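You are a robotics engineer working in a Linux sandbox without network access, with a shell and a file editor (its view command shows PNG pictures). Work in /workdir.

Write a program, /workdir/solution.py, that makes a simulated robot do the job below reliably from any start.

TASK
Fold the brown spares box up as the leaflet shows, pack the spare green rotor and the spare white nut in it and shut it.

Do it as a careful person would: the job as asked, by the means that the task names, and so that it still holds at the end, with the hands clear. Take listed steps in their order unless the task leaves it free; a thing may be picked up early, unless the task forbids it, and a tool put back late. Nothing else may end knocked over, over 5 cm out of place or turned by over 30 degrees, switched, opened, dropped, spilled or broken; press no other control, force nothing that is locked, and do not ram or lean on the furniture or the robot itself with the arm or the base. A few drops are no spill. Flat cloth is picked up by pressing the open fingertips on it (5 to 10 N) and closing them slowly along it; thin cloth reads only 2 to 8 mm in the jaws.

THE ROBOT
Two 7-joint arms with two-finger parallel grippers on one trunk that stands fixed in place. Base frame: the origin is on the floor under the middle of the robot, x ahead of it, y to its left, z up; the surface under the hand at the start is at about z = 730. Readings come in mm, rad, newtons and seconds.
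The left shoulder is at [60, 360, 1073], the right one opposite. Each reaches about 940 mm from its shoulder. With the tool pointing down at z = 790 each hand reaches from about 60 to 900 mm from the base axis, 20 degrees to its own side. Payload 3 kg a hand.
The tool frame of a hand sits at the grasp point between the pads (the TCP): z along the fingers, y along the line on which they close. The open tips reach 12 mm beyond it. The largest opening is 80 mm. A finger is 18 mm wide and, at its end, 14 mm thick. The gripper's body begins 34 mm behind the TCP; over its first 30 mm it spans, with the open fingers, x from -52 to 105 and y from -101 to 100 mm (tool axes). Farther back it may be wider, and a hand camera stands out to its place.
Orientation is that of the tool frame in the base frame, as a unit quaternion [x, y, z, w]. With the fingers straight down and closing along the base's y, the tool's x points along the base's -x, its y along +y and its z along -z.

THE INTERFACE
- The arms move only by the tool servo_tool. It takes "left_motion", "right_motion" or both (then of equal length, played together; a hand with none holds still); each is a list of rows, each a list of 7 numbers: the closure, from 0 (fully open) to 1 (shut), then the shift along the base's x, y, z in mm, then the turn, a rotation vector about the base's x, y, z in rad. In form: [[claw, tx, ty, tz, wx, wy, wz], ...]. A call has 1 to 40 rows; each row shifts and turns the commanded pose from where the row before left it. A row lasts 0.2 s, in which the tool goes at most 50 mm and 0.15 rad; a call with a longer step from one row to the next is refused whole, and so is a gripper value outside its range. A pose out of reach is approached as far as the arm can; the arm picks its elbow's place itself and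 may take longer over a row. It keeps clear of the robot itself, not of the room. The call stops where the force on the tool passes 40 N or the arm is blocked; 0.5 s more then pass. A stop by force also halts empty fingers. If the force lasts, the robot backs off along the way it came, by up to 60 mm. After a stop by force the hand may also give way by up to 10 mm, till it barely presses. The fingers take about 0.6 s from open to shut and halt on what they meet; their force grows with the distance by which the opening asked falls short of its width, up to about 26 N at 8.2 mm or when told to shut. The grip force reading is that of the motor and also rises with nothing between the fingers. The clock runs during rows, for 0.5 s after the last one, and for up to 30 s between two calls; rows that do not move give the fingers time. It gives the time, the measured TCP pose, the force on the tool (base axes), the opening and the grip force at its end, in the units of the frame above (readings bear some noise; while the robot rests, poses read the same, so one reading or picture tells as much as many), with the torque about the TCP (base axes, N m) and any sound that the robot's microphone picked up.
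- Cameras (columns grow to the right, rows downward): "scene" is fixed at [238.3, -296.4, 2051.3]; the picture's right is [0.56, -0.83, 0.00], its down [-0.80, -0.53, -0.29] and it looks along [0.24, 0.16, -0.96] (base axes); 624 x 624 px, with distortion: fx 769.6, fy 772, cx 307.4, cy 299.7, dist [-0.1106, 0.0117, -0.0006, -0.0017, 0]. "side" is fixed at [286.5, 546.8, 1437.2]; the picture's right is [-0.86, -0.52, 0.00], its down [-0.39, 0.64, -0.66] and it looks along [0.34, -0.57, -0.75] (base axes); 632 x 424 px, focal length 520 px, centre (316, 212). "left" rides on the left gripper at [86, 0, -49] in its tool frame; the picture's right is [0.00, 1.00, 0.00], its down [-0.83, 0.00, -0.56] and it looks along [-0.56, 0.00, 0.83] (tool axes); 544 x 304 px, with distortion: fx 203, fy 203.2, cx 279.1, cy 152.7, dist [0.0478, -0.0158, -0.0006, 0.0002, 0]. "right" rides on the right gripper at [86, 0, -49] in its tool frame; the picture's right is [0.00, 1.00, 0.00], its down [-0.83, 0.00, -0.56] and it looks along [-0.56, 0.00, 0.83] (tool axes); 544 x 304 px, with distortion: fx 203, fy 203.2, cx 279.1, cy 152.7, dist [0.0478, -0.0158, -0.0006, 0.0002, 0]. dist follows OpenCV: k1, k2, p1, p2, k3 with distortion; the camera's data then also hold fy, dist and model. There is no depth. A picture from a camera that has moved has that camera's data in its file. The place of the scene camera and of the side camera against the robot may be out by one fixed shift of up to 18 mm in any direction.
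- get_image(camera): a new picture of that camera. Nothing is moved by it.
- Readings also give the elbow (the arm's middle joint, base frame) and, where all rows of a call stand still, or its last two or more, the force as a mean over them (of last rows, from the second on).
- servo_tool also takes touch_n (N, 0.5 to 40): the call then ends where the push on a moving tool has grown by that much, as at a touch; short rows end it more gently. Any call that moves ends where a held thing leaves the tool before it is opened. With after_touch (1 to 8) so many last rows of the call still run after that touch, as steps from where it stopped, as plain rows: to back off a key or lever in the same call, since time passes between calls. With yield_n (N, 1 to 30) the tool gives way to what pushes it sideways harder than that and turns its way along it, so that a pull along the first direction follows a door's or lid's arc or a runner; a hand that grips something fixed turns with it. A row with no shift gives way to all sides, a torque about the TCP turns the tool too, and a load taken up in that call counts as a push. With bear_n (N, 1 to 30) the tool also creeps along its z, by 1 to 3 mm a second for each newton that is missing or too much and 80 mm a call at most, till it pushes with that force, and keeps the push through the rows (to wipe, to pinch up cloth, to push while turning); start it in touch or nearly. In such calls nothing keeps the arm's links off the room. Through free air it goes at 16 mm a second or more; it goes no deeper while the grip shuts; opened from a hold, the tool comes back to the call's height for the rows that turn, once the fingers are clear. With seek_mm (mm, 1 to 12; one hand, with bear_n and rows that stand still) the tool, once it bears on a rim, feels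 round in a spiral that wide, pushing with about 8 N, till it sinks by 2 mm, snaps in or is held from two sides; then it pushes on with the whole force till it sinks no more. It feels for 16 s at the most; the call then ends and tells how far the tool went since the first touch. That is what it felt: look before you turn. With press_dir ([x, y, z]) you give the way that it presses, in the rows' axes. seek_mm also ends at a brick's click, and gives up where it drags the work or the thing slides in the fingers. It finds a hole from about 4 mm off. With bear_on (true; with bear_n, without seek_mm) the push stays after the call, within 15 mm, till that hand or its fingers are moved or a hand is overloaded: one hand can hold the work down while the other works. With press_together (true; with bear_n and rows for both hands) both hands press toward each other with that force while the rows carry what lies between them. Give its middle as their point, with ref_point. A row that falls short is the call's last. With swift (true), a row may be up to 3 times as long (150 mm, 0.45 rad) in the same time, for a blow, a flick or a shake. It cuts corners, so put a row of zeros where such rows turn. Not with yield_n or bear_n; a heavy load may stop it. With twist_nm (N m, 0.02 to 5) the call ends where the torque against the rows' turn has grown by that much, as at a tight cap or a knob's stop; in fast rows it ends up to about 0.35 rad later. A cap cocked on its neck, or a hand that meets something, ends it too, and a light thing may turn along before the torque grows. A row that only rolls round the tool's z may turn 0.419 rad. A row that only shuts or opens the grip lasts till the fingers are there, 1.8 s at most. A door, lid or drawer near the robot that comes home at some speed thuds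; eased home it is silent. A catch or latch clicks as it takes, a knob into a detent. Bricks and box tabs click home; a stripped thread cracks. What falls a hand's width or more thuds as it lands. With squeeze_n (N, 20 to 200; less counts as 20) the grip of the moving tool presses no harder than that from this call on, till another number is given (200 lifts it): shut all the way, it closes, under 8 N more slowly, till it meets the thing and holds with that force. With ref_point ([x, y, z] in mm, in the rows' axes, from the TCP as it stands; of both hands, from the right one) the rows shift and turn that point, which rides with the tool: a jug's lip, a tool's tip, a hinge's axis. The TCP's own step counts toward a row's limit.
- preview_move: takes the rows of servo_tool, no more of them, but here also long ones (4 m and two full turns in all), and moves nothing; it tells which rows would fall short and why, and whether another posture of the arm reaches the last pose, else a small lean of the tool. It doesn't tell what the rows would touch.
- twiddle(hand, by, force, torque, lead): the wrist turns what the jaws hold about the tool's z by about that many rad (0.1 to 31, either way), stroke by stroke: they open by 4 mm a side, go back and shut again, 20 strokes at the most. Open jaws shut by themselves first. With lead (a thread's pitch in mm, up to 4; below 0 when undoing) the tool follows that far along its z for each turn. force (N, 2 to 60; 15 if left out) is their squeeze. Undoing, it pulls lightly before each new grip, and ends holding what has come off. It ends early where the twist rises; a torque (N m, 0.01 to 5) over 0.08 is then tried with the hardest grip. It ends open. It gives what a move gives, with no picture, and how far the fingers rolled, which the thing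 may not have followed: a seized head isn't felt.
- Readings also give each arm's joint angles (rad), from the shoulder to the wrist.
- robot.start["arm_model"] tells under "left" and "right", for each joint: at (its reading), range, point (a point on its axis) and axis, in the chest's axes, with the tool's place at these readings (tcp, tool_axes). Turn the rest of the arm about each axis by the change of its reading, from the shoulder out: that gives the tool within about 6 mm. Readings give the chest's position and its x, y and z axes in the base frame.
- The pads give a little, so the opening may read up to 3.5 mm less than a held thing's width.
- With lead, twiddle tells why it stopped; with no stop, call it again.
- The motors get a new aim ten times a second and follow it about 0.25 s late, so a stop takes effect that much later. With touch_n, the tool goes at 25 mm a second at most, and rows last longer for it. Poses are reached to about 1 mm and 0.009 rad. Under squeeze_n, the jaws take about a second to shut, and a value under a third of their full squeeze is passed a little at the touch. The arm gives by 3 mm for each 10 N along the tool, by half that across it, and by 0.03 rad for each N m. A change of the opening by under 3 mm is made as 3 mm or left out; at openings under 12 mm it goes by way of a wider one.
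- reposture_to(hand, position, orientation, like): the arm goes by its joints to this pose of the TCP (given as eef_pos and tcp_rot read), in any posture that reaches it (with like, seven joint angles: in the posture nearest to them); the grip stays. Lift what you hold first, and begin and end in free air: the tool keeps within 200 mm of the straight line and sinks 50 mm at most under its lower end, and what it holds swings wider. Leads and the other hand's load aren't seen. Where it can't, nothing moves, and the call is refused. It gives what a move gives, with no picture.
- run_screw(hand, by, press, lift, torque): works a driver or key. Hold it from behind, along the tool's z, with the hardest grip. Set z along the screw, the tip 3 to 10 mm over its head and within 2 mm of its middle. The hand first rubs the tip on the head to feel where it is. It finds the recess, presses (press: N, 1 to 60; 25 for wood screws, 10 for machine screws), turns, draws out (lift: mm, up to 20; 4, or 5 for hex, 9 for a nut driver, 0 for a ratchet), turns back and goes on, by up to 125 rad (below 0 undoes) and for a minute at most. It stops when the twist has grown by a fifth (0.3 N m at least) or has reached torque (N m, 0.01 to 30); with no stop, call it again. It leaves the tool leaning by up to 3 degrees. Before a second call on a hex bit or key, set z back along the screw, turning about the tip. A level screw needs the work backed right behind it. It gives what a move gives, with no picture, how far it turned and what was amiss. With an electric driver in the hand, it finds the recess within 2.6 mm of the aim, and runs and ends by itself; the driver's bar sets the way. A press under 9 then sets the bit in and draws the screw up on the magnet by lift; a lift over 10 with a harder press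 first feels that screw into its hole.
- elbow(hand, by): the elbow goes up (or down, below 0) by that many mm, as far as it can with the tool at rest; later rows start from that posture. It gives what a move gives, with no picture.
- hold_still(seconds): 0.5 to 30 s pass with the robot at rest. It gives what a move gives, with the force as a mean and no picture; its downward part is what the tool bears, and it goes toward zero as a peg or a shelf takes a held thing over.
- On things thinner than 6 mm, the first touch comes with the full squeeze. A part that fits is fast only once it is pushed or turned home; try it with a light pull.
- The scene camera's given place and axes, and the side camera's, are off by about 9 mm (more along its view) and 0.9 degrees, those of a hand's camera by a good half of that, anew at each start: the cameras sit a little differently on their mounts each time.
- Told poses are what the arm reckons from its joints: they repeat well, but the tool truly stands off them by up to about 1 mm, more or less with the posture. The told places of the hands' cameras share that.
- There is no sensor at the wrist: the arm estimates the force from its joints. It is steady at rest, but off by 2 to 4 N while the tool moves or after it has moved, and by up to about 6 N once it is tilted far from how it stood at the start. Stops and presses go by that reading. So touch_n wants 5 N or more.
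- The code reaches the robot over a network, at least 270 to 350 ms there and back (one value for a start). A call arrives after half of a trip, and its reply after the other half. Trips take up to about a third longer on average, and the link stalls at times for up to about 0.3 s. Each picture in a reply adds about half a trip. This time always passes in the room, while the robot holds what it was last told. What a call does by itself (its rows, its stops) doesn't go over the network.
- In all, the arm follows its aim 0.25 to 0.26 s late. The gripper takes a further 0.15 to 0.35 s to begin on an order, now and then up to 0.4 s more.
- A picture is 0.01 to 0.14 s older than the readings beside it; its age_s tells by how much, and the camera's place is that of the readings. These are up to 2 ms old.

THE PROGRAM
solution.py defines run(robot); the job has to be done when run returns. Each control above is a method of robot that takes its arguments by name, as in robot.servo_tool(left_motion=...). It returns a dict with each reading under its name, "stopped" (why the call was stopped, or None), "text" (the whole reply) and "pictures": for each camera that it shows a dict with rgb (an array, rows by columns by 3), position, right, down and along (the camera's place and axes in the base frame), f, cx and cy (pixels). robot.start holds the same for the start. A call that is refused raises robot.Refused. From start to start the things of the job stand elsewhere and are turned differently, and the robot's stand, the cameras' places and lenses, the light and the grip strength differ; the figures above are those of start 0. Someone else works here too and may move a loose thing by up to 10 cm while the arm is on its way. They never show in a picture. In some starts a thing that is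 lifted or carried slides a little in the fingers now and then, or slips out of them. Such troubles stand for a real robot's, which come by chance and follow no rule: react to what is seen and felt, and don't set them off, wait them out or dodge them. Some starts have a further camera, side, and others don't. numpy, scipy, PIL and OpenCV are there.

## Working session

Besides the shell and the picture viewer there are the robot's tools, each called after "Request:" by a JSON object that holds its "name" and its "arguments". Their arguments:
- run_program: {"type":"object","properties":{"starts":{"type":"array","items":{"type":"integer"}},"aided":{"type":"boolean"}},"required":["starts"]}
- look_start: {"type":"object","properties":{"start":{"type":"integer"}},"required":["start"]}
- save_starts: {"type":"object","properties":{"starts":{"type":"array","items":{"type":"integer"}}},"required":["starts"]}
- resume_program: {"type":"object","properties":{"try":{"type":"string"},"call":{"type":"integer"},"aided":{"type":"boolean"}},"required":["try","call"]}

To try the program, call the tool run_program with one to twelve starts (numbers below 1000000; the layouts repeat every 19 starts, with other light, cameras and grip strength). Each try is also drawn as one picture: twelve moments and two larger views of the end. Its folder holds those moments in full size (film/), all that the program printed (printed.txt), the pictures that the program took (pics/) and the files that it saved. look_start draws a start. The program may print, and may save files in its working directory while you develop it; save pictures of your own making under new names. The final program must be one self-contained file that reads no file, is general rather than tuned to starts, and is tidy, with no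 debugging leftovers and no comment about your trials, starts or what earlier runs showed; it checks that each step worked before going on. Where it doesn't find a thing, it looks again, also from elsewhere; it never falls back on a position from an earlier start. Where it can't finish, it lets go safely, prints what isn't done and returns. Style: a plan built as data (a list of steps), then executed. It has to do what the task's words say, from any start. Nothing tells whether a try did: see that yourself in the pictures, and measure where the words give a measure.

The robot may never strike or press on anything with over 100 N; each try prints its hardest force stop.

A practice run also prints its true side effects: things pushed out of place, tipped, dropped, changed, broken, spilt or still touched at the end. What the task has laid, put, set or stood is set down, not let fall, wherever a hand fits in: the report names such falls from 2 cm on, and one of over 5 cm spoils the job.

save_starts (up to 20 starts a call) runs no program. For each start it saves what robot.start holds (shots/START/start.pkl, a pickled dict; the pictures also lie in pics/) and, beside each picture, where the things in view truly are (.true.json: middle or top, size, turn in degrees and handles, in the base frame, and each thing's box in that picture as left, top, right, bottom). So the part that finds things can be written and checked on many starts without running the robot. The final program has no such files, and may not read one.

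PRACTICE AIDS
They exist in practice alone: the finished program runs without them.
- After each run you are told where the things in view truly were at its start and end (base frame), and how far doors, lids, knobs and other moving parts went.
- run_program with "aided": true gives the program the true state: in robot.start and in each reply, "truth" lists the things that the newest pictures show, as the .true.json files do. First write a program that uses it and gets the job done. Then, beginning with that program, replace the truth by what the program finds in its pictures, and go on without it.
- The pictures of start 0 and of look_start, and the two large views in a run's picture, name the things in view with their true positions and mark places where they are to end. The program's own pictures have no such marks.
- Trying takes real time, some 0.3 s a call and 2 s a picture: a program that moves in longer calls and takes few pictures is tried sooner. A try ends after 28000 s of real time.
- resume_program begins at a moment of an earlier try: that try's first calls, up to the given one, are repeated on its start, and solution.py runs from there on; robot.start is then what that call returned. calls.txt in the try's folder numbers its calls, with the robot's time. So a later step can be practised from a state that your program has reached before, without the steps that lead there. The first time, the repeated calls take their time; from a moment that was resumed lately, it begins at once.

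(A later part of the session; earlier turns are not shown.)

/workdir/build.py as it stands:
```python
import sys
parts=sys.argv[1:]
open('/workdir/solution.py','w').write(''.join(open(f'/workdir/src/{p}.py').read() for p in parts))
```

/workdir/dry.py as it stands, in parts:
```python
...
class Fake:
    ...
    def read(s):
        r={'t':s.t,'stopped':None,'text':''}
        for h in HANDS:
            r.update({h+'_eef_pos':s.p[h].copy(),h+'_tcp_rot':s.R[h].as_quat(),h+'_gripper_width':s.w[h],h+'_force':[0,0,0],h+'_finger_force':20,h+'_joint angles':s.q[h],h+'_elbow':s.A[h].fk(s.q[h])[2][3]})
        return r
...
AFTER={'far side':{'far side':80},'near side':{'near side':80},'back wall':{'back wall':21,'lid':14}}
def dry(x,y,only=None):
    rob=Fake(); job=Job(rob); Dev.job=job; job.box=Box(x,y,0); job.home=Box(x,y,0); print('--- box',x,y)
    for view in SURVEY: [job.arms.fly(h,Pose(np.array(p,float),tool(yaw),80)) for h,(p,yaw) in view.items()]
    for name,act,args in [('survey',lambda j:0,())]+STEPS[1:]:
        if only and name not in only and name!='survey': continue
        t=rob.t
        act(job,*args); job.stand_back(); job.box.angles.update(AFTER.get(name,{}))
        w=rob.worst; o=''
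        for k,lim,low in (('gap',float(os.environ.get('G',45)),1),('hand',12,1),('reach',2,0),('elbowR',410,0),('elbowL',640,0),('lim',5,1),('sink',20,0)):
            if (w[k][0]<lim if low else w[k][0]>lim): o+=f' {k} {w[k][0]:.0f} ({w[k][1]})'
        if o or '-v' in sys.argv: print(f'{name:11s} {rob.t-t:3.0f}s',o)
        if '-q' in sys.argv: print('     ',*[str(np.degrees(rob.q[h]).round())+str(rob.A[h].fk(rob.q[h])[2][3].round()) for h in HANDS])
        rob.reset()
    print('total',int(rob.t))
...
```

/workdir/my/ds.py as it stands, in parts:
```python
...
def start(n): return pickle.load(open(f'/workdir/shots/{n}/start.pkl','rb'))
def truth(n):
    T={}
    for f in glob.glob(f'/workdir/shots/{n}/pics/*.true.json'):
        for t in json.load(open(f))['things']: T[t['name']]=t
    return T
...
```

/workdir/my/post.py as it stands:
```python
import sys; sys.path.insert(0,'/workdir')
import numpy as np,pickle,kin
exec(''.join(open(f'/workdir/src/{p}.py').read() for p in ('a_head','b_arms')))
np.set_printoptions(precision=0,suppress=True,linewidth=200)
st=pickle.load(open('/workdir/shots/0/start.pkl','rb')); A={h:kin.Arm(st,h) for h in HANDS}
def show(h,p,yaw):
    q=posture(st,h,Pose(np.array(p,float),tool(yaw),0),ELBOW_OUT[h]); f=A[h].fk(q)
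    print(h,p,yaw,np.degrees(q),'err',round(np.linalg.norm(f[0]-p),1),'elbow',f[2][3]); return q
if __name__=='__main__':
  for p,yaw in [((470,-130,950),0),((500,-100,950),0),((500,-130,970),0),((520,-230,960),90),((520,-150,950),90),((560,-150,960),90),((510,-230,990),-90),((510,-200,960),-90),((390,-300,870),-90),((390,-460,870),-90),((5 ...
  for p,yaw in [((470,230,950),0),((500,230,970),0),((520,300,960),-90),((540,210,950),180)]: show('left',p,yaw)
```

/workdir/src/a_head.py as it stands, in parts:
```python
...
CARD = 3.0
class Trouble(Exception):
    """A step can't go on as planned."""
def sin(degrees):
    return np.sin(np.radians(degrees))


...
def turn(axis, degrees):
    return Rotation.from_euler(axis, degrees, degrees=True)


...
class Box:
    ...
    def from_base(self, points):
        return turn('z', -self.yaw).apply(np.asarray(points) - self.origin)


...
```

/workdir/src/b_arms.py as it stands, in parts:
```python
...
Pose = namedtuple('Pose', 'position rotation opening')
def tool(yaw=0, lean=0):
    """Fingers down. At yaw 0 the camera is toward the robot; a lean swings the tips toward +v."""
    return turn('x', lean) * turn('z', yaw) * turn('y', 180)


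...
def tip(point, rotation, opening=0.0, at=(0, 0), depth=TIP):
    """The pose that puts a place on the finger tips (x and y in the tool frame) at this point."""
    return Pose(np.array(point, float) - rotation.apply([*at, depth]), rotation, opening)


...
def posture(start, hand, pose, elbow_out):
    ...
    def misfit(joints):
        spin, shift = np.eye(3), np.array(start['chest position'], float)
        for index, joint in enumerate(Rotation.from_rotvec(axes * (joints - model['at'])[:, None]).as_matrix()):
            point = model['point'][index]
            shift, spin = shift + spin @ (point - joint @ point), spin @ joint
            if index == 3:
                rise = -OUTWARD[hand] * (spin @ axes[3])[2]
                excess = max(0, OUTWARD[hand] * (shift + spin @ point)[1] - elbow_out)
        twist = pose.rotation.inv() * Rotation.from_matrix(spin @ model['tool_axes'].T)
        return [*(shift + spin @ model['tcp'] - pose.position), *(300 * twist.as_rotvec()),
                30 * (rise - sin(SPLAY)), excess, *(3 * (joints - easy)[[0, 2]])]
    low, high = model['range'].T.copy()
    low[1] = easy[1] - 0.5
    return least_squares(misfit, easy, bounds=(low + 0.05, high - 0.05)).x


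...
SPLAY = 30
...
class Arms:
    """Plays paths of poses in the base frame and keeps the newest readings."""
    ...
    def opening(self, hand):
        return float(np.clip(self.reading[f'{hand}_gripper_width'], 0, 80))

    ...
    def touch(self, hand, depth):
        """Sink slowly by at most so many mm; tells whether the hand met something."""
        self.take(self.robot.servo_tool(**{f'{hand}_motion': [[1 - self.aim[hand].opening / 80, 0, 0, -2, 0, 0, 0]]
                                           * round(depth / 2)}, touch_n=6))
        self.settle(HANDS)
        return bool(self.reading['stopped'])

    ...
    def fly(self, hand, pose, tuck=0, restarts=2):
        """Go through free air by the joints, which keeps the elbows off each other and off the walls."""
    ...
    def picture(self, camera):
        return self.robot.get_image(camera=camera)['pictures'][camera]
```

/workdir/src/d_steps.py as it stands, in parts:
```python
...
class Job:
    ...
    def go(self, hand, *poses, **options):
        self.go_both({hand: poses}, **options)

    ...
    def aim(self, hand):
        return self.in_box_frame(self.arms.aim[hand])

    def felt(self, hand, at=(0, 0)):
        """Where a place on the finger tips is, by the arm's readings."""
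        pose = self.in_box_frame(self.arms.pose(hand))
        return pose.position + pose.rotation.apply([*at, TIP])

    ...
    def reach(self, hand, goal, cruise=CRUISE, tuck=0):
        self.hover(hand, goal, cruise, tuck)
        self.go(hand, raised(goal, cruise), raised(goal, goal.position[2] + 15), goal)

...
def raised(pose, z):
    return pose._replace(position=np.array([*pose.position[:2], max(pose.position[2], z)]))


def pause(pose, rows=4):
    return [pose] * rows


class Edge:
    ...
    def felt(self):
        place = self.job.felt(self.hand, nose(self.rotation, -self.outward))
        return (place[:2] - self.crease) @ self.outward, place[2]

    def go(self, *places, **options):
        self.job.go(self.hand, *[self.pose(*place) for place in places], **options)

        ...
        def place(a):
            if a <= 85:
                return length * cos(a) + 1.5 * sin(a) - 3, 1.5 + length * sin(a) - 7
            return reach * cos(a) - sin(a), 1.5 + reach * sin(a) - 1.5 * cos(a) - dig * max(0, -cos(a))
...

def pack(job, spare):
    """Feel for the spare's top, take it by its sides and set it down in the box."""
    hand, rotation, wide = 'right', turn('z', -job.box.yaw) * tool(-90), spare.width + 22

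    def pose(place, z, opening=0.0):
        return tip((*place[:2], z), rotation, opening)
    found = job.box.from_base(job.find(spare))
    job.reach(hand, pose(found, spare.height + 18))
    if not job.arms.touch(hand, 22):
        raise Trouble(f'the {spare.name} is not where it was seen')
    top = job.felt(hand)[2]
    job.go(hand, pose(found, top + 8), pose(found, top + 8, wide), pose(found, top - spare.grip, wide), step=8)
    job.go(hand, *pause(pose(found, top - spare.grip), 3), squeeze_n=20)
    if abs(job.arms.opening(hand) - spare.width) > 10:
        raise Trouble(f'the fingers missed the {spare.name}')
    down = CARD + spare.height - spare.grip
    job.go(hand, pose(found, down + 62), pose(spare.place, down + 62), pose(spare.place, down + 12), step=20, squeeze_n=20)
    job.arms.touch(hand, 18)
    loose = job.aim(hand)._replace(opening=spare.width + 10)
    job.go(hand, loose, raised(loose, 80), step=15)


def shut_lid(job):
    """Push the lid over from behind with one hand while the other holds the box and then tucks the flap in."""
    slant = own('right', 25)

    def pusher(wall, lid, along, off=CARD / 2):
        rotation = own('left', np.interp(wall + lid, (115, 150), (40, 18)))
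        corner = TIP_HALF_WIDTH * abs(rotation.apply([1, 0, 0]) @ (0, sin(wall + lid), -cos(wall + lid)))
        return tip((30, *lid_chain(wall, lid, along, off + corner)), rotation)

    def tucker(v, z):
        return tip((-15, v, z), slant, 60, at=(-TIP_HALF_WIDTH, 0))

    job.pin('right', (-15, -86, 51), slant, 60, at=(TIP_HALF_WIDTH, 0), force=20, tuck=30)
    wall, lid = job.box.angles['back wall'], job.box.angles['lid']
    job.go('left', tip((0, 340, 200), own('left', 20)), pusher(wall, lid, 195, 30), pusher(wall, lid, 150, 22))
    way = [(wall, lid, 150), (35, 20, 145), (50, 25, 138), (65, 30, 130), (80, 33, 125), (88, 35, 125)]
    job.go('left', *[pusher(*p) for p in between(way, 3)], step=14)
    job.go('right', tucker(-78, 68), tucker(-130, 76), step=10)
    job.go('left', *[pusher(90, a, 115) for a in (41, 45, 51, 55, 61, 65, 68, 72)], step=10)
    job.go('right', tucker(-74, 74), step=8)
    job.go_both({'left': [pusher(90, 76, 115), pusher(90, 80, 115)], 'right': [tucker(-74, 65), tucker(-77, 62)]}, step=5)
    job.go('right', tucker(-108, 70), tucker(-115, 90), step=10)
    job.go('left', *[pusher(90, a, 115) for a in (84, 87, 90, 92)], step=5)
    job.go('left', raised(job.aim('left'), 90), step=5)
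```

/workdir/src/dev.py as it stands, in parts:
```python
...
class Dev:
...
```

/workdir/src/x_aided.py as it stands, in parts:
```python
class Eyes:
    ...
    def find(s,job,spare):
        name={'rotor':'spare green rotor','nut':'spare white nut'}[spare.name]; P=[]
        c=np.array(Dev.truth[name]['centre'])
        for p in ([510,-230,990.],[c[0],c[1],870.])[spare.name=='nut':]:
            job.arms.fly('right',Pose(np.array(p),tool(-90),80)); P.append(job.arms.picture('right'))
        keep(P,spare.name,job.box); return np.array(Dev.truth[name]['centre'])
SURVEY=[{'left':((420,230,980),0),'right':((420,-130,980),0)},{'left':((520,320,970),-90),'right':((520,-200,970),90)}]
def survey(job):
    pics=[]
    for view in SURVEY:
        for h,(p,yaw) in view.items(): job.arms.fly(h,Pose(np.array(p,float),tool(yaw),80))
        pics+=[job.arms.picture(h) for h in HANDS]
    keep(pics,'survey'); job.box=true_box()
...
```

```bash
cd /workdir && python3 dry.py 500,20 -f -v > /tmp/before.txt; python3 - <<'E'
import re
s=open('/workdir/src/b_arms.py').read()
s=s.replace("""                30 * (rise - sin(SPLAY)), excess, *(3 * (joints - easy)[[0, 2]])]
    low, high = model['range'].T.copy()
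    low[1] = easy[1] - 0.5
    return least_squares(misfit, easy, bounds=(low + 0.05, high - 0.05)).x
""","""                30 * (rise - sin(SPLAY)), excess, *(3 * (joints - easy)[[0, 2]]), 40 * min(0, joints[1])]
    low, high = model['range'].T
    guesses = [[*easy[:6], roll] for roll in (-1, 1.5)]
    return min((least_squares(misfit, guess, bounds=(low + 0.05, high - 0.05)) for guess in guesses),
               key=lambda fit: round(fit.cost)).x
""")
open('/workdir/src/b_arms.py','w').write(s)
E
python3 - <<'E'
import pickle,numpy as np
s=pickle.load(open('/workdir/shots/0/start.pkl','rb')); print(np.degrees(s['arm_model']['right']['range']).round().T)
E
time python3 my/post.py; python3 dry.py 500,20 -f -v > /tmp/after.txt; diff /tmp/before.txt /tmp/after.txt | cut -c1-150
```

```text
[[-164.  -99. -164.    6. -164.  -33. -209.]
 [ 164.   99.  164.  174.  164.  179.  119.]]
right (470, -130, 950) 0 [103.  -9. -74. 141. -14.  42.  39.] err 0.3 elbow [ 144. -371. 1388.]
right (500, -100, 950) 0 [-46.  18.  78. 133. -24.  46.  48.] err 0.6 elbow [ 196. -386. 1369.]
right (500, -130, 970) 0 [ 29.  -1.  -1. 136.  -0.  45.  28.] err 0.0 elbow [ 130. -324. 1390.]
right (520, -230, 960) 90 [ 88.  -9. -73. 139. -12.  44. -66.] err 0.3 elbow [ 138. -385. 1389.]
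right (520, -150, 950) 90 [-53.  14.  78. 134. -20.  45. -51.] err 0.6 elbow [ 181. -386. 1375.]
right (560, -150, 960) 90 [-41.  17.  65. 126. -21.  48. -52.] err 0.5 elbow [ 205. -386. 1365.]
right (510, -230, 990) -90 [ 61. -10. -45. 140.  -9.  48. 113.] err 0.5 elbow [ 112. -385. 1394.]
right (510, -200, 960) -90 [ 87.  -7. -67. 140.  -9.  43. 116.] err 0.4 elbow [ 135. -370. 1391.]
right (390, -300, 870) -90 [ 34. -11. -27. 167. -13.  23. 109.] err 1.4 elbow [  89. -386. 1397.]
right (390, -460, 870) -90 [ -1.  -9. -18. 166.  -7.  23.  78.] err 0.7 elbow [  85. -386. 1398.]
right (540, -130, 950) 180 [ -41.   18.   68.  129.  -23.   47. -138.] err 0.5 elbow [ 206. -386. 1364.]
left (470, 230, 950) 0 [-89.  32. 105. 146. -41.  51.  47.] err 0.1 elbow [ 143.  506. 1353.]
left (500, 230, 970) 0 [-85.  31. 102. 140. -39.  54.  45.] err 0.1 elbow [ 154.  500. 1353.]
left (520, 300, 960) -90 [-90.  31.  98. 140. -39.  52. -54.] err 0.1 elbow [ 141.  511. 1351.]
left (540, 210, 950) 180 [ -67.   30.   86.  133.  -39.   52. -135.] err 0.0 elbow [ 200.  478. 1344.]
3c3
<     flyr<dry         [ 420. -130.  980.] [ 34.  -4.  -2. 141.  -0.  46.  33.] [ 112. -327. 1394.]
---
>     flyr<dry         [ 420. -130.  980.] [ 60. -14. -28. 148.  -9.  46.  39.] [  90. -385. 1397.]
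5c5
<     flyr<dry         [ 520. -200.  970.] [ 73.  -4. -54. 138.  -4.  45. -68.] [ 132. -353. 1392.]
---
>     flyr<dry         [ 520. -200.  970.] [ 96. -10. -77. 137. -13.  46. -61.] [ 143. -385. 1388.]
8c8
< survey        8s  reach 40 (flyr<dry) sink 84 (flyl<dry)
---
> survey        8s  sink 84 (flyl<dry)Traceback (most recent call last):
  File "/workdir/dry.py", line 91, in <module>
    for a in [a for a in sys.argv[1:] if a[0].isdigit()] or ['420,100','490,20','580,-20']: dry(*map(float,a.split(',')),only)
                                                                                            ~~~^^^^^^^^^^^^^^^^^^^^^^^^^^^^^^^
  File "/workdir/dry.py", line 81, in dry
    act(job,*args); job.stand_back(); job.box.angles.update(AFTER.get(name,{}))
    ~~~^^^^^^^^^^^
  File "sol", line 576, in pack
  File "sol", line 365, in find
  File "sol", line 687, in find
KeyError: 'spare green rotor'

real	0m2.037s
user	0m2.116s
sys	0m0.054s
Traceback (most recent call last):
  File "/workdir/dry.py", line 91, in <module>
    for a in [a for a in sys.argv[1:] if a[0].isdigit()] or ['420,100','490,20','580,-20']: dry(*map(float,a.split(',')),only)
                                                                                            ~~~^^^^^^^^^^^^^^^^^^^^^^^^^^^^^^^
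  File "/workdir/dry.py", line 81, in dry
    act(job,*args); job.stand_back(); job.box.angles.update(AFTER.get(name,{}))
    ~~~^^^^^^^^^^^
  File "sol", line 577, in pack
  File "sol", line 366, in find
  File "sol", line 688, in find
KeyError: 'spare green rotor'
```

```bash
cd /workdir && grep -n "pack\|==" runs/076_start0/log.txt | cut -c1-150 | head -30; my/D 0 9999 076 | grep pack | sed 's/|[^|]*|/|/' | cut -c1-150 | head -14
```

```text
1:== flap
24:== rotor
30:[473] pack  R 103,-404,29 e 0,0,-1 F -1,1,-3 w54.1 |
31:[476] pack  R 103,-404,29 e 0,0,0 F -1,1,-4 w29.3 |
32:[483] pack  R -23,0,39 e 1,0,0 F -1,1,-3 w29.3 |
34:[488] pack  R -24,0,80 e -1,0,0 F 0,0,-2 w42.4 |
40:== nut
46:[512] pack  R 83,-311,23 e 0,0,0 F 0,0,-3 w49.6 |
47:[515] pack  R 83,-311,23 e 0,0,0 F 0,-1,-3 w26.6 |
48:[521] pack  R 47,56,33 e 1,1,-1 F 0,1,-2 w26.6 |
50:[527] pack  R 46,55,80 e 0,-1,0 F -1,-3,-4 w37.6 |
56:== back wall
67:== back wall
473.2 pack | [562.0, -395.5, 758.6] F -1,1,-3 q -109,-78,109,127,92,67,36 310 knob/upper 
476.2 pack | [562.0, -395.6, 759.1] F -1,1,-4 q -109,-78,109,127,92,67,36 310 knob/upper 
482.9 pack | [471.8, 17.9, 769.2] F -1,1,-3 q -70,-76,109,117,86,67,87 151 knob/knob 
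488.2 pack | [471.3, 17.7, 810.2] F -0,-0,-2 q -67,-74,105,119,83,69,87 128 knob/knob 
512.4 pack | [550.0, -300.8, 753.1] F -0,-0,-3 q -98,-76,111,128,91,65,47 293 knob/fore 
515.2 pack | [550.0, -301.0, 753.2] F -0,-1,-3 q -98,-76,111,128,91,65,47 293 knob/fore 
521.2 pack | [546.4, 67.7, 762.7] F -0,1,-2 q -84,-80,111,97,81,68,93 97 l7/knob 
526.6 pack | [546.1, 67.1, 810.0] F -1,-3,-4 q -82,-77,107,99,78,72,93 91 l7/knob 
```

```bash
cd /workdir && python3 - <<'E'
s=open('/workdir/src/d_steps.py').read()
old=s[s.index('def pack(job, spare):'):s.index('def shut_lid(job):')]
new='''def picking(place):
    """The hand's turn over the tray: its short side to the right, as far as the wrist allows."""
    return tool(max(-90, np.degrees(np.arctan2(place[1] + 360, place[0] - 60)) - 80))


def pack(job, spare):
    """Feel for the spare's top, take it by its sides and set it down in the box."""
    seen = job.find(spare)
    hand, found, wide = 'right', job.box.from_base(seen), spare.width + 22

    def pose(z, opening=0.0):
        return tip((*found[:2], z), turn('z', -job.box.yaw) * picking(seen), opening)

    def inside(z):
        return tip((*spare.place, z), tool(-20))
    job.reach(hand, pose(spare.height + 18))
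    if not job.arms.touch(hand, 22):
        raise Trouble(f'the {spare.name} is not where it was seen')
    top = job.felt(hand)[2]
    job.go(hand, pose(top + 8), pose(top + 8, wide), pose(top - spare.grip, wide), step=8)
    job.go(hand, *pause(pose(top - spare.grip), 3), squeeze_n=20)
    if abs(job.arms.opening(hand) - spare.width) > 10:
        raise Trouble(f'the fingers missed the {spare.name}')
    down = CARD + spare.height - spare.grip
    job.go(hand, pose(down + 62), inside(down + 62), inside(down + 12), step=20, squeeze_n=20)
    job.arms.touch(hand, 18)
    loose = job.aim(hand)._replace(opening=spare.width + 10)
    job.go(hand, loose, raised(loose, 80), step=15)


'''
open('/workdir/src/d_steps.py','w').write(s.replace(old,new))
s=open('/workdir/src/x_aided.py').read()
old=s[s.index("        c=np.array(Dev.truth[name]"):s.index("def survey")]
new='''        c=np.array(Dev.truth[name]['centre'])
        for p in ([510,-200,960.],[c[0],c[1],870.])[spare.name=='nut':]:
            job.arms.fly('right',Pose(np.array(p),picking(p),80)); P.append(job.arms.picture('right'))
        keep(P,spare.name,job.box); return np.array(Dev.truth[name]['centre'])
SURVEY=[{'left':((470,230,950),0),'right':((500,-100,950),0)},{'left':((520,320,960),-90),'right':((520,-150,950),90)}]
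'''
open('/workdir/src/x_aided.py','w').write(s.replace(old,new))
s=open('/workdir/dry.py').read()
s=s.replace("def dry(x,y,only=None):","""IT=[float(a) for a in os.environ.get('IT','560,-395').split(',')]
Dev.truth.update({'spare green rotor':{'centre':[*IT,746]},'spare white nut':{'centre':[IT[0],IT[1]+60,743]}})
Arms.touch=lambda s,h,d:True
Arms.picture=lambda s,c:None
keep=lambda *a:None
_open=Arms.opening
Arms.opening=lambda s,h:30 if [f for f in traceback.extract_stack() if f.name=='pack'] and s.reading[h+'_gripper_width']<1 and traceback.extract_stack()[-2].name=='pack' else _open(s,h)
def dry(x,y,only=None):""")
open('/workdir/dry.py','w').write(s)
E
for it in 560,-395 390,-460 390,-255 630,-260 630,-460; do IT=$it python3 dry.py 500,20 rotor nut -v | cut -c1-200; done; python3 dry.py 500,20 580,-30 440,90
```

```text
--- box 500.0 20.0
survey        8s  sink 52 (flyl<dry)
rotor        29s  sink 33 (flyr<find)
nut          26s 
total 72
--- box 500.0 20.0
survey        8s  sink 52 (flyl<dry)
rotor        29s  sink 33 (flyr<find)
nut          27s  sink 23 (flyr<stand_back)
total 73
--- box 500.0 20.0
survey        8s  sink 52 (flyl<dry)
rotor        27s  sink 41 (flyr<stand_back)
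nut          25s  reach 36 (packr) elbowR 553 (flyr<stand_back) lim 0 (reachr7)
total 70
--- box 500.0 20.0
survey        8s  sink 52 (flyl<dry)
rotor        27s  sink 33 (flyr<find)
nut          25s 
total 70
--- box 500.0 20.0
survey        8s  sink 52 (flyl<dry)
rotor        29s  sink 33 (flyr<find)
nut          27s 
total 74
--- box 500.0 20.0
survey        8s  sink 52 (flyl<dry)
near side    36s  hand 9 (sweep)
front wall   70s  hand 3 (roll_front_wall) elbowR 411 (roll_front_wall)
rotor        29s  sink 33 (flyr<find)
shut         38s  elbowL 654 (shut_lid)
total 485
--- box 580.0 -30.0
survey        8s  sink 52 (flyl<dry)
near side    36s  gap 40 (sweep:l7/knob) hand 9 (sweep)
front wall   70s  hand 3 (roll_front_wall)
total 484
--- box 440.0 90.0
survey        8s  sink 52 (flyl<dry)
near side    36s  hand 9 (sweep) lim 3 (lift_offl4)
front wall   70s  hand 3 (roll_front_wall)
back ears    37s  reach 8 (flyl<swing_ear) lim 2 (reachl4)
near wing    37s  reach 42 (reachl) lim 0 (reachl4) sink 40 (flyl<stand_back)
rotor        29s  sink 58 (flyr<find)
back wall    32s  gap 22 (raise_back_wall:knob/l7) sink 49 (flyl<stand_back)
shut         38s  elbowL 658 (shut_lid)
total 486
```

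```bash
cd /workdir && python3 - <<'E'
s=open('/workdir/src/d_steps.py').read()
s=s.replace('''    """The hand's turn over the tray: its short side to the right, as far as the wrist allows."""
    return tool(max(-90, np.degrees(np.arctan2(place[1] + 360, place[0] - 60)) - 80))''','''    """The hand's turn over the tray: the farther to the right, the more its short side is that way."""
    return tool(np.interp(place[1], (-440, -250), (-90, -20)))''')
open('/workdir/src/d_steps.py','w').write(s)
E
for it in 390,-460 390,-255 400,-350 630,-260; do IT=$it python3 dry.py 500,20 rotor nut -v | cut -c1-200; done; python3 build.py a_head b_arms d_steps dev x_aided t; cat src/t.py
```

```text
--- box 500.0 20.0
survey        8s  sink 52 (flyl<dry)
rotor        29s  sink 33 (flyr<find)
nut          27s  sink 27 (flyr<stand_back)
total 73
--- box 500.0 20.0
survey        8s  sink 52 (flyl<dry)
rotor        27s  sink 56 (flyr<stand_back)
nut          25s  reach 20 (packr) elbowR 553 (flyr<stand_back) lim 0 (packr1)
total 70
--- box 500.0 20.0
survey        8s  sink 52 (flyl<dry)
rotor        28s  sink 33 (flyr<find)
nut          26s  sink 48 (flyr<stand_back)
total 71
--- box 500.0 20.0
survey        8s  sink 52 (flyl<dry)
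rotor        27s  sink 33 (flyr<find)
nut          25s 
total 70
def run(robot):
    job=Job(Spy(robot)); Dev.job=job; survey(job); Dev.tag='flat'
    job.stand_back(); job.look(); job.find(ROTOR); job.find(NUT)
```

```bash
cd /workdir && python3 - <<'E'
s=open('/workdir/src/b_arms.py').read()
s=s.replace(""", *(3 * (joints - easy)[[0, 2]]), 40 * min(0, joints[1])]
    low, high = model['range'].T
""",""", *(3 * (joints - easy)[[0, 2]])]
    low, high = model['range'].T.copy()
    low[2] = -0.4
""")
open('/workdir/src/b_arms.py','w').write(s)
E
python3 my/post.py | head -11; for it in 390,-460 390,-255 400,-350 630,-260; do IT=$it python3 dry.py 500,20 rotor nut -v | cut -c1-200; done;  python3 dry.py 500,20 -f -v > /tmp/after.txt; diff /tmp/before.txt /tmp/after.txt | grep -v "find\|<dry\|pack" | cut -c1-150 | head -20
```

```text
right (470, -130, 950) 0 [ 49.  -3. -20. 142.  -2.  41.  30.] err 0.5 elbow [ 121. -332. 1393.]
right (500, -100, 950) 0 [-46.  18.  78. 133. -24.  46.  48.] err 0.6 elbow [ 196. -386. 1369.]
right (500, -130, 970) 0 [ 29.  -1.  -2. 136.  -0.  45.  28.] err 0.0 elbow [ 130. -324. 1390.]
right (520, -230, 960) 90 [ 36.  -3. -20. 140.  -1.  43. -73.] err 0.5 elbow [ 127. -347. 1392.]
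right (520, -150, 950) 90 [-53.  14.  78. 134. -20.  45. -51.] err 0.6 elbow [ 181. -386. 1375.]
right (560, -150, 960) 90 [-41.  17.  65. 126. -21.  48. -52.] err 0.5 elbow [ 205. -386. 1365.]
right (510, -230, 990) -90 [ 36.  -8. -20. 140.  -4.  47. 109.] err 0.5 elbow [ 104. -363. 1397.]
right (510, -200, 960) -90 [ 40.  -3. -20. 140.  -1.  43. 111.] err 0.5 elbow [ 125. -343. 1393.]
right (390, -300, 870) -90 [ 28. -11. -20. 168. -10.  23. 107.] err 0.7 elbow [  85. -379. 1398.]
right (390, -460, 870) -90 [ -1. -10. -18. 166.  -8.  23.  79.] err 0.6 elbow [  83. -386. 1398.]
right (540, -130, 950) 180 [ -41.   18.   68.  129.  -23.   47. -138.] err 0.5 elbow [ 206. -386. 1364.]
--- box 500.0 20.0
survey        8s  sink 52 (flyl<dry)
rotor        29s  sink 29 (flyr<find)
nut          27s  sink 21 (flyr<stand_back)
total 73
--- box 500.0 20.0
survey        8s  sink 52 (flyl<dry)
rotor        27s  sink 29 (flyr<find)
nut          25s 
total 70
--- box 500.0 20.0
survey        8s  sink 52 (flyl<dry)
rotor        28s  sink 29 (flyr<find)
nut          26s  sink 23 (flyr<stand_back)
total 71
--- box 500.0 20.0
survey        8s  sink 52 (flyl<dry)
rotor        27s  sink 29 (flyr<find)
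nut          25s 
total 70
2,6c2,5
<     flyl<stand_back  [510. 320. 922.] [-89.  30.  92. 143. -43.  47. -54.] [ 146.  515. 1348.]
---
8c7,8
---
>     flyl<stand_back  [510. 320. 922.] [-89.  30.  92. 143. -43.  47. -54.] [ 146.  515. 1348.]
55a56,76
>     flyr<stand_back  [ 510. -120.  922.] [-40.  19.  68. 134. -26.  42. -43.] [ 208. -386. 1363.]
>     flyl<stand_back  [510. 320. 922.] [-89.  30.  92. 143. -43.  47. -54.] [ 146.  515. 1348.]
>     flyr<stand_back  [ 510. -120.  922.] [-40.  19.  68. 134. -26.  42. -43.] [ 208. -386. 1363.]
>     flyl<stand_back  [510. 320. 922.] [-89.  30.  92. 143. -43.  47. -54.] [ 146.  515. 1348.]
> nut          26s 
>     flyr<pin         [410. -22. 855.] [-28.  29.  59. 148. -26.   5. -39.] [ 261. -385. 1329.]
>     flyl<raise_back_wall [500. 326. 900.] [-87.  30.  88. 145. -46.  44.  37.] [ 150.  517. 1345.]
>     flyr<stand_back  [ 510. -120.  922.] [-40.  19.  68. 134. -26.  42. -43.] [ 208. -386. 1363.]
>     flyl<stand_back  [510. 320. 922.] [-89.  30.  92. 143. -43.  47. -54.] [ 146.  515. 1348.]
> back wall    32s 
>     flyr<pin         [485. -63. 855.] [-19.  23.  50. 141.  21.  12. -83.] [ 245. -355. 1342.]
>     flyl<stand_back  [510. 320. 922.] [-89.  30.  92. 143. -43.  47. -54.] [ 146.  515. 1348.]
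>     flyr<stand_back  [ 510. -120.  922.] [-40.  19.  68. 134. -26.  42. -43.] [ 208. -386. 1363.]
```

```bash
cd /workdir && python3 build.py a_head b_arms d_steps dev x_aided t
```

```text
(no output)
```

Request:
{"name": "run_program", "arguments": {"starts": [19,20,21,22,23,24,25,26,27,28], "aided": true}}

```text
start 19: the program ran to its end; ended at 33 s after 20 calls; force stops 0; side effects: none; picture: runs/078_start19/film.png
truly, at the start (base frame, mm): brown spares box middle [541.0, -29.0, 731.0], turned -7.0 degrees; spare green rotor middle [562.0, -396.0, 746.0], turned -139.0 degrees; brown spares box inside top [541.0, -27.0, 733.0], turned -7.0 degrees; spare white nut middle [550.0, -301.0, 743.0], turned -169.0 degrees; grey tray middle [562.0, -362.0, 735.0], turned -169.0 degrees; brown spares box back wall middle [554.0, 83.0, 731.0], turned to -0.0 degrees (shut 90.0, open 0.0); brown spares box left side middle [421.0, -15.0, 731.0], turned to 0.0 degrees (shut 90.0, open 0.0); brown spares box left back ear middle [435.0, 97.0, 731.0], turned to 0.0 degrees (shut 90.0, open 0.0); brown spares box inner wall middle [521.0, -196.0, 731.0], turned to 0.0 degrees (shut 90.0, open 0.0); brown spares box right side middle [661.0, -43.0, 731.0], turned to 0.0 degrees (shut 90.0, open 0.0); brown spares box right back ear middle [674.0, 69.0, 731.0], turned to 0.0 degrees (shut 90.0, open 0.0); brown spares box lid middle [567.0, 191.0, 731.0], turned to 0.0 degrees (shut 90.0, open 0.0); brown spares box front wall middle [528.0, -142.0, 731.0], turned to -0.0 degrees (shut 90.0, open 0.0); brown spares box wall top middle [525.0, -169.0, 731.0], turned to -0.0 degrees (shut 90.0, open 0.0); brown spares box left lid wing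 middle [458.0, 207.0, 731.0], turned to 0.0 degrees (shut 90.0, open 0.0); brown spares box left front ear middle [408.0, -129.0, 731.0], turned to -0.0 degrees (shut 90.0, open 0.0)
truly, at the end (base frame, mm): brown spares box middle [541.0, -29.0, 731.0], turned -7.0 degrees; spare green rotor middle [562.0, -396.0, 746.0], turned -139.0 degrees; brown spares box inside top [541.0, -27.0, 733.0], turned -7.0 degrees; spare white nut middle [550.0, -301.0, 743.0], turned -169.0 degrees; grey tray middle [562.0, -362.0, 735.0], turned -169.0 degrees; brown spares box inner wall middle [521.0, -196.0, 731.0], turned to 0.0 degrees (shut 90.0, open 0.0); brown spares box lid flap middle [579.0, 293.0, 731.0], turned to 0.0 degrees (shut 90.0, open 0.0); brown spares box wall top middle [525.0, -169.0, 731.0], turned to -0.0 degrees (shut 90.0, open 0.0); brown spares box lid middle [567.0, 191.0, 731.0], turned to 0.0 degrees (shut 90.0, open 0.0); brown spares box front wall middle [528.0, -142.0, 731.0], turned to -0.0 degrees (shut 90.0, open 0.0); brown spares box right front ear middle [647.0, -157.0, 731.0], turned to -0.0 degrees (shut 90.0, open 0.0); brown spares box right lid wing middle [677.0, 181.0, 731.0], turned to 0.0 degrees (shut 90.0, open 0.0); brown spares box left lid wing middle [458.0, 207.0, 731.0], turned to 0.0 degrees (shut 90.0, open 0.0); brown spares box left front ear middle [408.0, -129.0, 731.0], turned to -0.0 degrees (shut 90.0, open 0.0); brown spares box back wall middle [554.0, 83.0, 731.0], turned to -0.0 degrees (shut 90.0, open 0.0); brown spares box right back ear middle [674.0, 69.0, 731.0], turned to 0.0 degrees (shut 90.0, open 0.0)
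truly, parts that move: brown spares box back wall turns from 90 (shut) to 0 (open) degrees: -0 at the start, -0 to -0 on the way, -0 at the end; brown spares box left side turns from 90 (shut) to 0 (open) degrees: 0 at the start, 0 to 0 on the way, 0 at the end; brown spares box left back ear turns from 90 (shut) to 0 (open) degrees: 0 at the start, 0 to 0 on the way, 0 at the end; brown spares box inner wall turns from 90 (shut) to 0 (open) degrees: 0 at the start, 0 to 0 on the way, 0 at the end; brown spares box right side turns from 90 (shut) to 0 (open) degrees: 0 at the start, 0 to 0 on the way, 0 at the end; brown spares box right back ear turns from 90 (shut) to 0 (open) degrees: 0 at the start, 0 to 0 on the way, 0 at the end; brown spares box lid turns from 90 (shut) to 0 (open) degrees: 0 at the start, 0 to 0 on the way, 0 at the end; brown spares box front wall turns from 90 (shut) to 0 (open) degrees: -0 at the start, -0 to -0 on the way, -0 at the end

start 20: the program ran to its end; ended at 35 s after 20 calls; force stops 0; side effects: none; picture: runs/078_start20/film.png
truly, at the start (base frame, mm): brown spares box middle [505.0, -36.0, 731.0], turned -20.0 degrees; spare green rotor middle [533.0, -379.0, 746.0], turned 158.0 degrees; brown spares box inside top [505.0, -35.0, 733.0], turned -20.0 degrees; spare white nut middle [612.0, -324.0, 743.0], turned 128.0 degrees; grey tray middle [563.0, -363.0, 735.0], turned 128.0 degrees; brown spares box right back ear middle [656.0, 30.0, 731.0], turned to 0.0 degrees (shut 90.0, open 0.0); brown spares box right side middle [618.0, -77.0, 731.0], turned to 0.0 degrees (shut 90.0, open 0.0); brown spares box inner wall middle [448.0, -194.0, 731.0], turned to 0.0 degrees (shut 90.0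, open 0.0); spares box leaflet middle [915.0, 24.0, 863.0], turned -88.0 degrees; brown spares box right lid wing middle [684.0, 138.0, 731.0], turned to 0.0 degrees (shut 90.0, open 0.0); brown spares box back wall middle [542.0, 70.0, 731.0], turned to -0.0 degrees (shut 90.0, open 0.0); brown spares box right front ear middle [580.0, -185.0, 731.0], turned to -0.0 degrees (shut 90.0, open 0.0); brown spares box wall top middle [457.0, -169.0, 731.0], turned to -0.0 degrees (shut 90.0, open 0.0); brown spares box front wall middle [467.0, -143.0, 731.0], turned to -0.0 degrees (shut 90.0, open 0.0); brown spares box lid middle [579.0, 172.0, 731.0], turned to 0.0 degrees (shut 90.0, open 0.0); brown spares box left back ear middle [429.0, 110.0, 731.0], turned to 0.0 degrees (shut 90.0, open 0.0)
truly, at the end (base frame, mm): brown spares box middle [505.0, -36.0, 731.0], turned -20.0 degrees; spare green rotor middle [533.0, -379.0, 746.0], turned 158.0 degrees; brown spares box inside top [505.0, -35.0, 733.0], turned -20.0 degrees; spare white nut middle [612.0, -324.0, 743.0], turned 128.0 degrees; grey tray middle [563.0, -363.0, 735.0], turned 128.0 degrees; brown spares box lid flap middle [613.0, 270.0, 731.0], turned to 0.0 degrees (shut 90.0, open 0.0); brown spares box right front ear middle [580.0, -185.0, 731.0], turned to -0.0 degrees (shut 90.0, open 0.0); brown spares box lid middle [579.0, 172.0, 731.0], turned to 0.0 degrees (shut 90.0, open 0.0); brown spares box right lid wing middle [684.0, 138.0, 731.0], turned to 0.0 degrees (shut 90.0, open 0.0); brown spares box left lid wing middle [475.0, 212.0, 731.0], turned to 0.0 degrees (shut 90.0, open 0.0); brown spares box inner wall middle [448.0, -194.0, 731.0], turned to 0.0 degrees (shut 90.0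, open 0.0); brown spares box wall top middle [457.0, -169.0, 731.0], turned to -0.0 degrees (shut 90.0, open 0.0); brown spares box back wall middle [542.0, 70.0, 731.0], turned to -0.0 degrees (shut 90.0, open 0.0); brown spares box front wall middle [467.0, -143.0, 731.0], turned to -0.0 degrees (shut 90.0, open 0.0); brown spares box right side middle [618.0, -77.0, 731.0], turned to 0.0 degrees (shut 90.0, open 0.0); brown spares box right back ear middle [656.0, 30.0, 731.0], turned to 0.0 degrees (shut 90.0, open 0.0)
truly, parts that move: brown spares box right back ear turns from 90 (shut) to 0 (open) degrees: 0 at the start, 0 to 0 on the way, 0 at the end; brown spares box right side turns from 90 (shut) to 0 (open) degrees: 0 at the start, 0 to 0 on the way, 0 at the end; brown spares box inner wall turns from 90 (shut) to 0 (open) degrees: 0 at the start, 0 to 0 on the way, 0 at the end; brown spares box right lid wing turns from 90 (shut) to 0 (open) degrees: 0 at the start, 0 to 0 on the way, 0 at the end; brown spares box back wall turns from 90 (shut) to 0 (open) degrees: -0 at the start, -0 to -0 on the way, -0 at the end; brown spares box right front ear turns from 90 (shut) to 0 (open) degrees: -0 at the start, -0 to -0 on the way, -0 at the end; brown spares box wall top turns from 90 (shut) to 0 (open) degrees: -0 at the start, -0 to -0 on the way, -0 at the end; brown spares box front wall turns from 90 (shut) to 0 (open) degrees: -0 at the start, -0 to -0 on the way, -0 at the end

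start 21: the program ran to its end; ended at 33 s after 20 calls; force stops 0; side effects: none; picture: runs/078_start21/film.png
truly, at the start (base frame, mm): brown spares box middle [535.0, -1.0, 731.0], turned 5.0 degrees; spare green rotor middle [594.0, -281.0, 746.0], turned -38.0 degrees; brown spares box inside top [534.0, 1.0, 733.0], turned 5.0 degrees; spare white nut middle [504.0, -312.0, 743.0], turned -68.0 degrees; brown spares box back wall middle [525.0, 112.0, 731.0], turned to -0.0 degrees (shut 90.0, open 0.0); grey tray middle [561.0, -289.0, 735.0], turned -68.0 degrees; brown spares box left back ear middle [405.0, 102.0, 731.0], turned to 0.0 degrees (shut 90.0, open 0.0); brown spares box left side middle [414.0, -11.0, 731.0], turned to 0.0 degrees (shut 90.0, open 0.0); brown spares box lid middle [516.0, 220.0, 731.0], turned to 0.0 degrees (shut 90.0, open 0.0); brown spares box left lid wing middle [406.0, 214.0, 731.0], turned to 0.0 degrees (shut 90.0, open 0.0); brown spares box right back ear middle [645.0, 122.0, 731.0], turned to 0.0 degrees (shut 90.0, open 0.0); brown spares box right side middle [655.0, 9.0, 731.0], turned to 0.0 degrees (shut 90.0, open 0.0); brown spares box inner wall middle [549.0, -168.0, 731.0], turned to -0.0 degrees (shut 90.0, open 0.0); brown spares box front wall middle [544.0, -114.0, 731.0], turned to -0.0 degrees (shut 90.0, open 0.0); brown spares box left front ear middle [424.0, -125.0, 731.0], turned to -0.0 degrees (shut 90.0, open 0.0); brown spares box right lid wing middle [626.0, 232.0, 731.0], turned to 0.0 degrees (shut 90.0, open 0.0)
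truly, at the end (base frame, mm): brown spares box middle [535.0, -1.0, 731.0], turned 5.0 degrees; spare green rotor middle [594.0, -281.0, 746.0], turned -38.0 degrees; brown spares box inside top [534.0, 1.0, 733.0], turned 5.0 degrees; spare white nut middle [504.0, -312.0, 743.0], turned -68.0 degrees; grey tray middle [561.0, -289.0, 735.0], turned -68.0 degrees; brown spares box lid flap middle [508.0, 323.0, 731.0], turned to 0.0 degrees (shut 90.0, open 0.0); brown spares box inner wall middle [549.0, -168.0, 731.0], turned to -0.0 degrees (shut 90.0, open 0.0); brown spares box lid middle [516.0, 220.0, 731.0], turned to 0.0 degrees (shut 90.0, open 0.0); brown spares box wall top middle [546.0, -141.0, 731.0], turned to -0.0 degrees (shut 90.0, open 0.0); brown spares box right lid wing middle [626.0, 232.0, 731.0], turned to 0.0 degrees (shut 90.0, open 0.0); brown spares box left lid wing middle [406.0, 214.0, 731.0], turned to 0.0 degrees (shut 90.0, open 0.0); brown spares box front wall middle [544.0, -114.0, 731.0], turned to -0.0 degrees (shut 90.0, open 0.0); brown spares box left front ear middle [424.0, -125.0, 731.0], turned to -0.0 degrees (shut 90.0, open 0.0); brown spares box back wall middle [525.0, 112.0, 731.0], turned to -0.0 degrees (shut 90.0, open 0.0); brown spares box right back ear middle [645.0, 122.0, 731.0], turned to 0.0 degrees (shut 90.0, open 0.0); brown spares box left back ear middle [405.0, 102.0, 731.0], turned to 0.0 degrees (shut 90.0, open 0.0)
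truly, parts that move: brown spares box back wall turns from 90 (shut) to 0 (open) degrees: -0 at the start, -0 to -0 on the way, -0 at the end; brown spares box left back ear turns from 90 (shut) to 0 (open) degrees: 0 at the start, 0 to 0 on the way, 0 at the end; brown spares box left side turns from 90 (shut) to 0 (open) degrees: 0 at the start, 0 to 0 on the way, 0 at the end; brown spares box lid turns from 90 (shut) to 0 (open) degrees: 0 at the start, 0 to 0 on the way, 0 at the end; brown spares box left lid wing turns from 90 (shut) to 0 (open) degrees: 0 at the start, 0 to 0 on the way, 0 at the end; brown spares box right back ear turns from 90 (shut) to 0 (open) degrees: 0 at the start, 0 to 0 on the way, 0 at the end; brown spares box right side turns from 90 (shut) to 0 (open) degrees: 0 at the start, 0 to 0 on the way, 0 at the end; brown spares box inner wall turns from 90 (shut) to 0 (open) degrees: -0 at the start, -0 to -0 on the way, -0 at the end

start 22: the program ran to its end; ended at 33 s after 20 calls; force stops 0; side effects: none; picture: runs/078_start22/film.png
truly, at the start (base frame, mm): brown spares box middle [588.0, -4.0, 731.0], turned 2.0 degrees; spare green rotor middle [538.0, -287.0, 746.0], turned 46.0 degrees; brown spares box inside top [588.0, -3.0, 733.0], turned 2.0 degrees; spare white nut middle [558.0, -381.0, 743.0], turned 16.0 degrees; grey tray middle [541.0, -321.0, 735.0], turned 16.0 degrees; brown spares box back wall middle [584.0, 109.0, 731.0], turned to -0.0 degrees (shut 90.0, open 0.0); brown spares box lid middle [579.0, 217.0, 731.0], turned to 0.0 degrees (shut 90.0, open 0.0); brown spares box right back ear middle [704.0, 113.0, 731.0], turned to 0.0 degrees (shut 90.0, open 0.0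); brown spares box right lid wing middle [690.0, 224.0, 731.0], turned to 0.0 degrees (shut 90.0, open 0.0); brown spares box left back ear middle [463.0, 104.0, 731.0], turned to 0.0 degrees (shut 90.0, open 0.0); brown spares box left lid wing middle [469.0, 216.0, 731.0], turned to 0.0 degrees (shut 90.0, open 0.0); brown spares box right side middle [709.0, 0.0, 731.0], turned to 0.0 degrees (shut 90.0, open 0.0); brown spares box lid flap middle [575.0, 320.0, 731.0], turned to 0.0 degrees (shut 90.0, open 0.0); brown spares box inner wall middle [595.0, -172.0, 731.0], turned to -0.0 degrees (shut 90.0, open 0.0); brown spares box left side middle [467.0, -9.0, 731.0], turned to 0.0 degrees (shut 90.0, open 0.0); brown spares box left front ear middle [472.0, -124.0, 731.0], turned to -0.0 degrees (shut 90.0, open 0.0)
truly, at the end (base frame, mm): brown spares box middle [588.0, -4.0, 731.0], turned 2.0 degrees; spare green rotor middle [538.0, -287.0, 746.0], turned 46.0 degrees; brown spares box inside top [588.0, -3.0, 733.0], turned 2.0 degrees; spare white nut middle [558.0, -381.0, 743.0], turned 16.0 degrees; grey tray middle [541.0, -321.0, 735.0], turned 16.0 degrees; brown spares box lid flap middle [575.0, 320.0, 731.0], turned to 0.0 degrees (shut 90.0, open 0.0); brown spares box lid middle [579.0, 217.0, 731.0], turned to 0.0 degrees (shut 90.0, open 0.0); brown spares box right lid wing middle [690.0, 224.0, 731.0], turned to 0.0 degrees (shut 90.0, open 0.0); brown spares box left lid wing middle [469.0, 216.0, 731.0], turned to 0.0 degrees (shut 90.0, open 0.0); brown spares box inner wall middle [595.0, -172.0, 731.0], turned to -0.0 degrees (shut 90.0, open 0.0); brown spares box back wall middle [584.0, 109.0, 731.0], turned to -0.0 degrees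 (shut 90.0, open 0.0); brown spares box wall top middle [594.0, -145.0, 731.0], turned to -0.0 degrees (shut 90.0, open 0.0); brown spares box right back ear middle [704.0, 113.0, 731.0], turned to 0.0 degrees (shut 90.0, open 0.0); brown spares box left back ear middle [463.0, 104.0, 731.0], turned to 0.0 degrees (shut 90.0, open 0.0); brown spares box front wall middle [593.0, -118.0, 731.0], turned to -0.0 degrees (shut 90.0, open 0.0); brown spares box left front ear middle [472.0, -124.0, 731.0], turned to -0.0 degrees (shut 90.0, open 0.0)
truly, parts that move: brown spares box back wall turns from 90 (shut) to 0 (open) degrees: -0 at the start, -0 to -0 on the way, -0 at the end; brown spares box lid turns from 90 (shut) to 0 (open) degrees: 0 at the start, 0 to 0 on the way, 0 at the end; brown spares box right back ear turns from 90 (shut) to 0 (open) degrees: 0 at the start, 0 to 0 on the way, 0 at the end; brown spares box right lid wing turns from 90 (shut) to 0 (open) degrees: 0 at the start, 0 to 0 on the way, 0 at the end; brown spares box left back ear turns from 90 (shut) to 0 (open) degrees: 0 at the start, 0 to 0 on the way, 0 at the end; brown spares box left lid wing turns from 90 (shut) to 0 (open) degrees: 0 at the start, 0 to 0 on the way, 0 at the end; brown spares box right side turns from 90 (shut) to 0 (open) degrees: 0 at the start, 0 to 0 on the way, 0 at the end; brown spares box lid flap turns from 90 (shut) to 0 (open) degrees: 0 at the start, 0 to 0 on the way, 0 at the end

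start 23: the program ran to its end; ended at 35 s after 20 calls; force stops 0; side effects: none; picture: runs/078_start23/film.png
truly, at the start (base frame, mm): brown spares box middle [476.0, 54.0, 731.0], turned -15.0 degrees; spare green rotor middle [496.0, -352.0, 746.0], turned -2.0 degrees; brown spares box inside top [476.0, 56.0, 733.0], turned -15.0 degrees; spare white nut middle [441.0, -430.0, 743.0], turned -32.0 degrees; grey tray middle [474.0, -377.0, 735.0], turned -32.0 degrees; brown spares box right back ear middle [621.0, 132.0, 731.0], turned to 0.0 degrees (shut 90.0, open 0.0); brown spares box right lid wing middle [641.0, 243.0, 731.0], turned to 0.0 degrees (shut 90.0, open 0.0); spares box leaflet middle [798.0, -57.0, 863.0], turned -90.0 degrees; brown spares box right side middle [592.0, 23.0, 731.0], turned to 0.0 degrees (shut 90.0, open 0.0); brown spares box back wall middle [505.0, 164.0, 731.0], turned to -0.0 degrees (shut 90.0, open 0.0); brown spares box lid middle [533.0, 268.0, 731.0], turned to 0.0 degrees (shut 90.0, open 0.0); brown spares box lid flap middle [560.0, 368.0, 731.0], turned to 0.0 degrees (shut 90.0, open 0.0); brown spares box inner wall middle [433.0, -107.0, 731.0], turned to -0.0 degrees (shut 90.0, open 0.0); blue shorts middle [852.0, 383.0, 763.0], its own corners (two of the hem, then the upper outer ends) [[904.0, 374.0, 731.0], [899.0, 491.0, 731.0], [791.0, 506.0, 733.0], [764.0, 356.0, 733.0]], the middle of its top edge [835.0, 461.0, 731.0], 18% lying open; brown spares box right front ear middle [563.0, -88.0, 731.0], turned to -0.0 degrees (shut 90.0, open 0.0); brown spares box wall top middle [439.0, -81.0, 731.0], turned to -0.0 degrees (shut 90.0, open 0.0)
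truly, at the end (base frame, mm): brown spares box middle [476.0, 54.0, 731.0], turned -15.0 degrees; spare green rotor middle [496.0, -352.0, 746.0], turned -2.0 degrees; brown spares box inside top [476.0, 56.0, 733.0], turned -15.0 degrees; spare white nut middle [441.0, -430.0, 743.0], turned -32.0 degrees; grey tray middle [474.0, -377.0, 735.0], turned -32.0 degrees; brown spares box lid flap middle [560.0, 368.0, 731.0], turned to 0.0 degrees (shut 90.0, open 0.0); brown spares box lid middle [533.0, 268.0, 731.0], turned to 0.0 degrees (shut 90.0, open 0.0); brown spares box right lid wing middle [641.0, 243.0, 731.0], turned to 0.0 degrees (shut 90.0, open 0.0); brown spares box left lid wing middle [427.0, 300.0, 731.0], turned to 0.0 degrees (shut 90.0, open 0.0); brown spares box back wall middle [505.0, 164.0, 731.0], turned to -0.0 degrees (shut 90.0, open 0.0); brown spares box right back ear middle [621.0, 132.0, 731.0], turned to 0.0 degrees (shut 90.0, open 0.0); brown spares box left back ear middle [389.0, 194.0, 731.0], turned to 0.0 degrees (shut 90.0, open 0.0); blue shorts middle [852.0, 383.0, 763.0], its own corners (two of the hem, then the upper outer ends) [[904.0, 374.0, 731.0], [899.0, 491.0, 731.0], [791.0, 506.0, 733.0], [764.0, 356.0, 733.0]], the middle of its top edge [835.0, 461.0, 731.0], 18% lying open; brown spares box inner wall middle [433.0, -107.0, 731.0], turned to -0.0 degrees (shut 90.0, open 0.0); brown spares box right side middle [592.0, 23.0, 731.0], turned to 0.0 degrees (shut 90.0, open 0.0); brown spares box wall top middle [439.0, -81.0, 731.0], turned to -0.0 degrees (shut 90.0, open 0.0)
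truly, parts that move: brown spares box right back ear turns from 90 (shut) to 0 (open) degrees: 0 at the start, 0 to 0 on the way, 0 at the end; brown spares box right lid wing turns from 90 (shut) to 0 (open) degrees: 0 at the start, 0 to 0 on the way, 0 at the end; brown spares box right side turns from 90 (shut) to 0 (open) degrees: 0 at the start, 0 to 0 on the way, 0 at the end; brown spares box back wall turns from 90 (shut) to 0 (open) degrees: -0 at the start, -0 to -0 on the way, -0 at the end; brown spares box lid turns from 90 (shut) to 0 (open) degrees: 0 at the start, 0 to 0 on the way, 0 at the end; brown spares box lid flap turns from 90 (shut) to 0 (open) degrees: 0 at the start, 0 to 0 on the way, 0 at the end; brown spares box inner wall turns from 90 (shut) to 0 (open) degrees: -0 at the start, -0 to -0 on the way, -0 at the end; brown spares box right front ear turns from 90 (shut) to 0 (open) degrees: -0 at the start, -0 to -0 on the way, -0 at the end

start 24: the program ran to its end; ended at 35 s after 20 calls; force stops 0; side effects: none; picture: runs/078_start24/film.png
truly, at the start (base frame, mm): brown spares box middle [422.0, -3.0, 731.0], turned -21.0 degrees; spare green rotor middle [435.0, -359.0, 746.0], turned 50.0 degrees; brown spares box inside top [423.0, -1.0, 733.0], turned -21.0 degrees; spare white nut middle [461.0, -451.0, 743.0], turned 20.0 degrees; grey tray middle [440.0, -393.0, 735.0], turned 20.0 degrees; brown spares box right side middle [534.0, -47.0, 731.0], turned to 0.0 degrees (shut 90.0, open 0.0); brown spares box right back ear middle [575.0, 58.0, 731.0], turned to 0.0 degrees (shut 90.0, open 0.0); brown spares box right front ear middle [492.0, -154.0, 731.0], turned to -0.0 degrees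 (shut 90.0, open 0.0); brown spares box front wall middle [381.0, -108.0, 731.0], turned to -0.0 degrees (shut 90.0, open 0.0); brown spares box back wall middle [463.0, 102.0, 731.0], turned to -0.0 degrees (shut 90.0, open 0.0); brown spares box wall top middle [371.0, -134.0, 731.0], turned to -0.0 degrees (shut 90.0, open 0.0); brown spares box inner wall middle [361.0, -159.0, 731.0], turned to 0.0 degrees (shut 90.0, open 0.0); brown spares box left side middle [310.0, 41.0, 731.0], turned to 0.0 degrees (shut 90.0, open 0.0); brown spares box left back ear middle [351.0, 146.0, 731.0], turned to 0.0 degrees (shut 90.0, open 0.0); brown spares box left front ear middle [268.0, -66.0, 731.0], turned to -0.0 degrees (shut 90.0, open 0.0); spares box leaflet middle [800.0, -19.0, 863.0], turned -82.0 degrees
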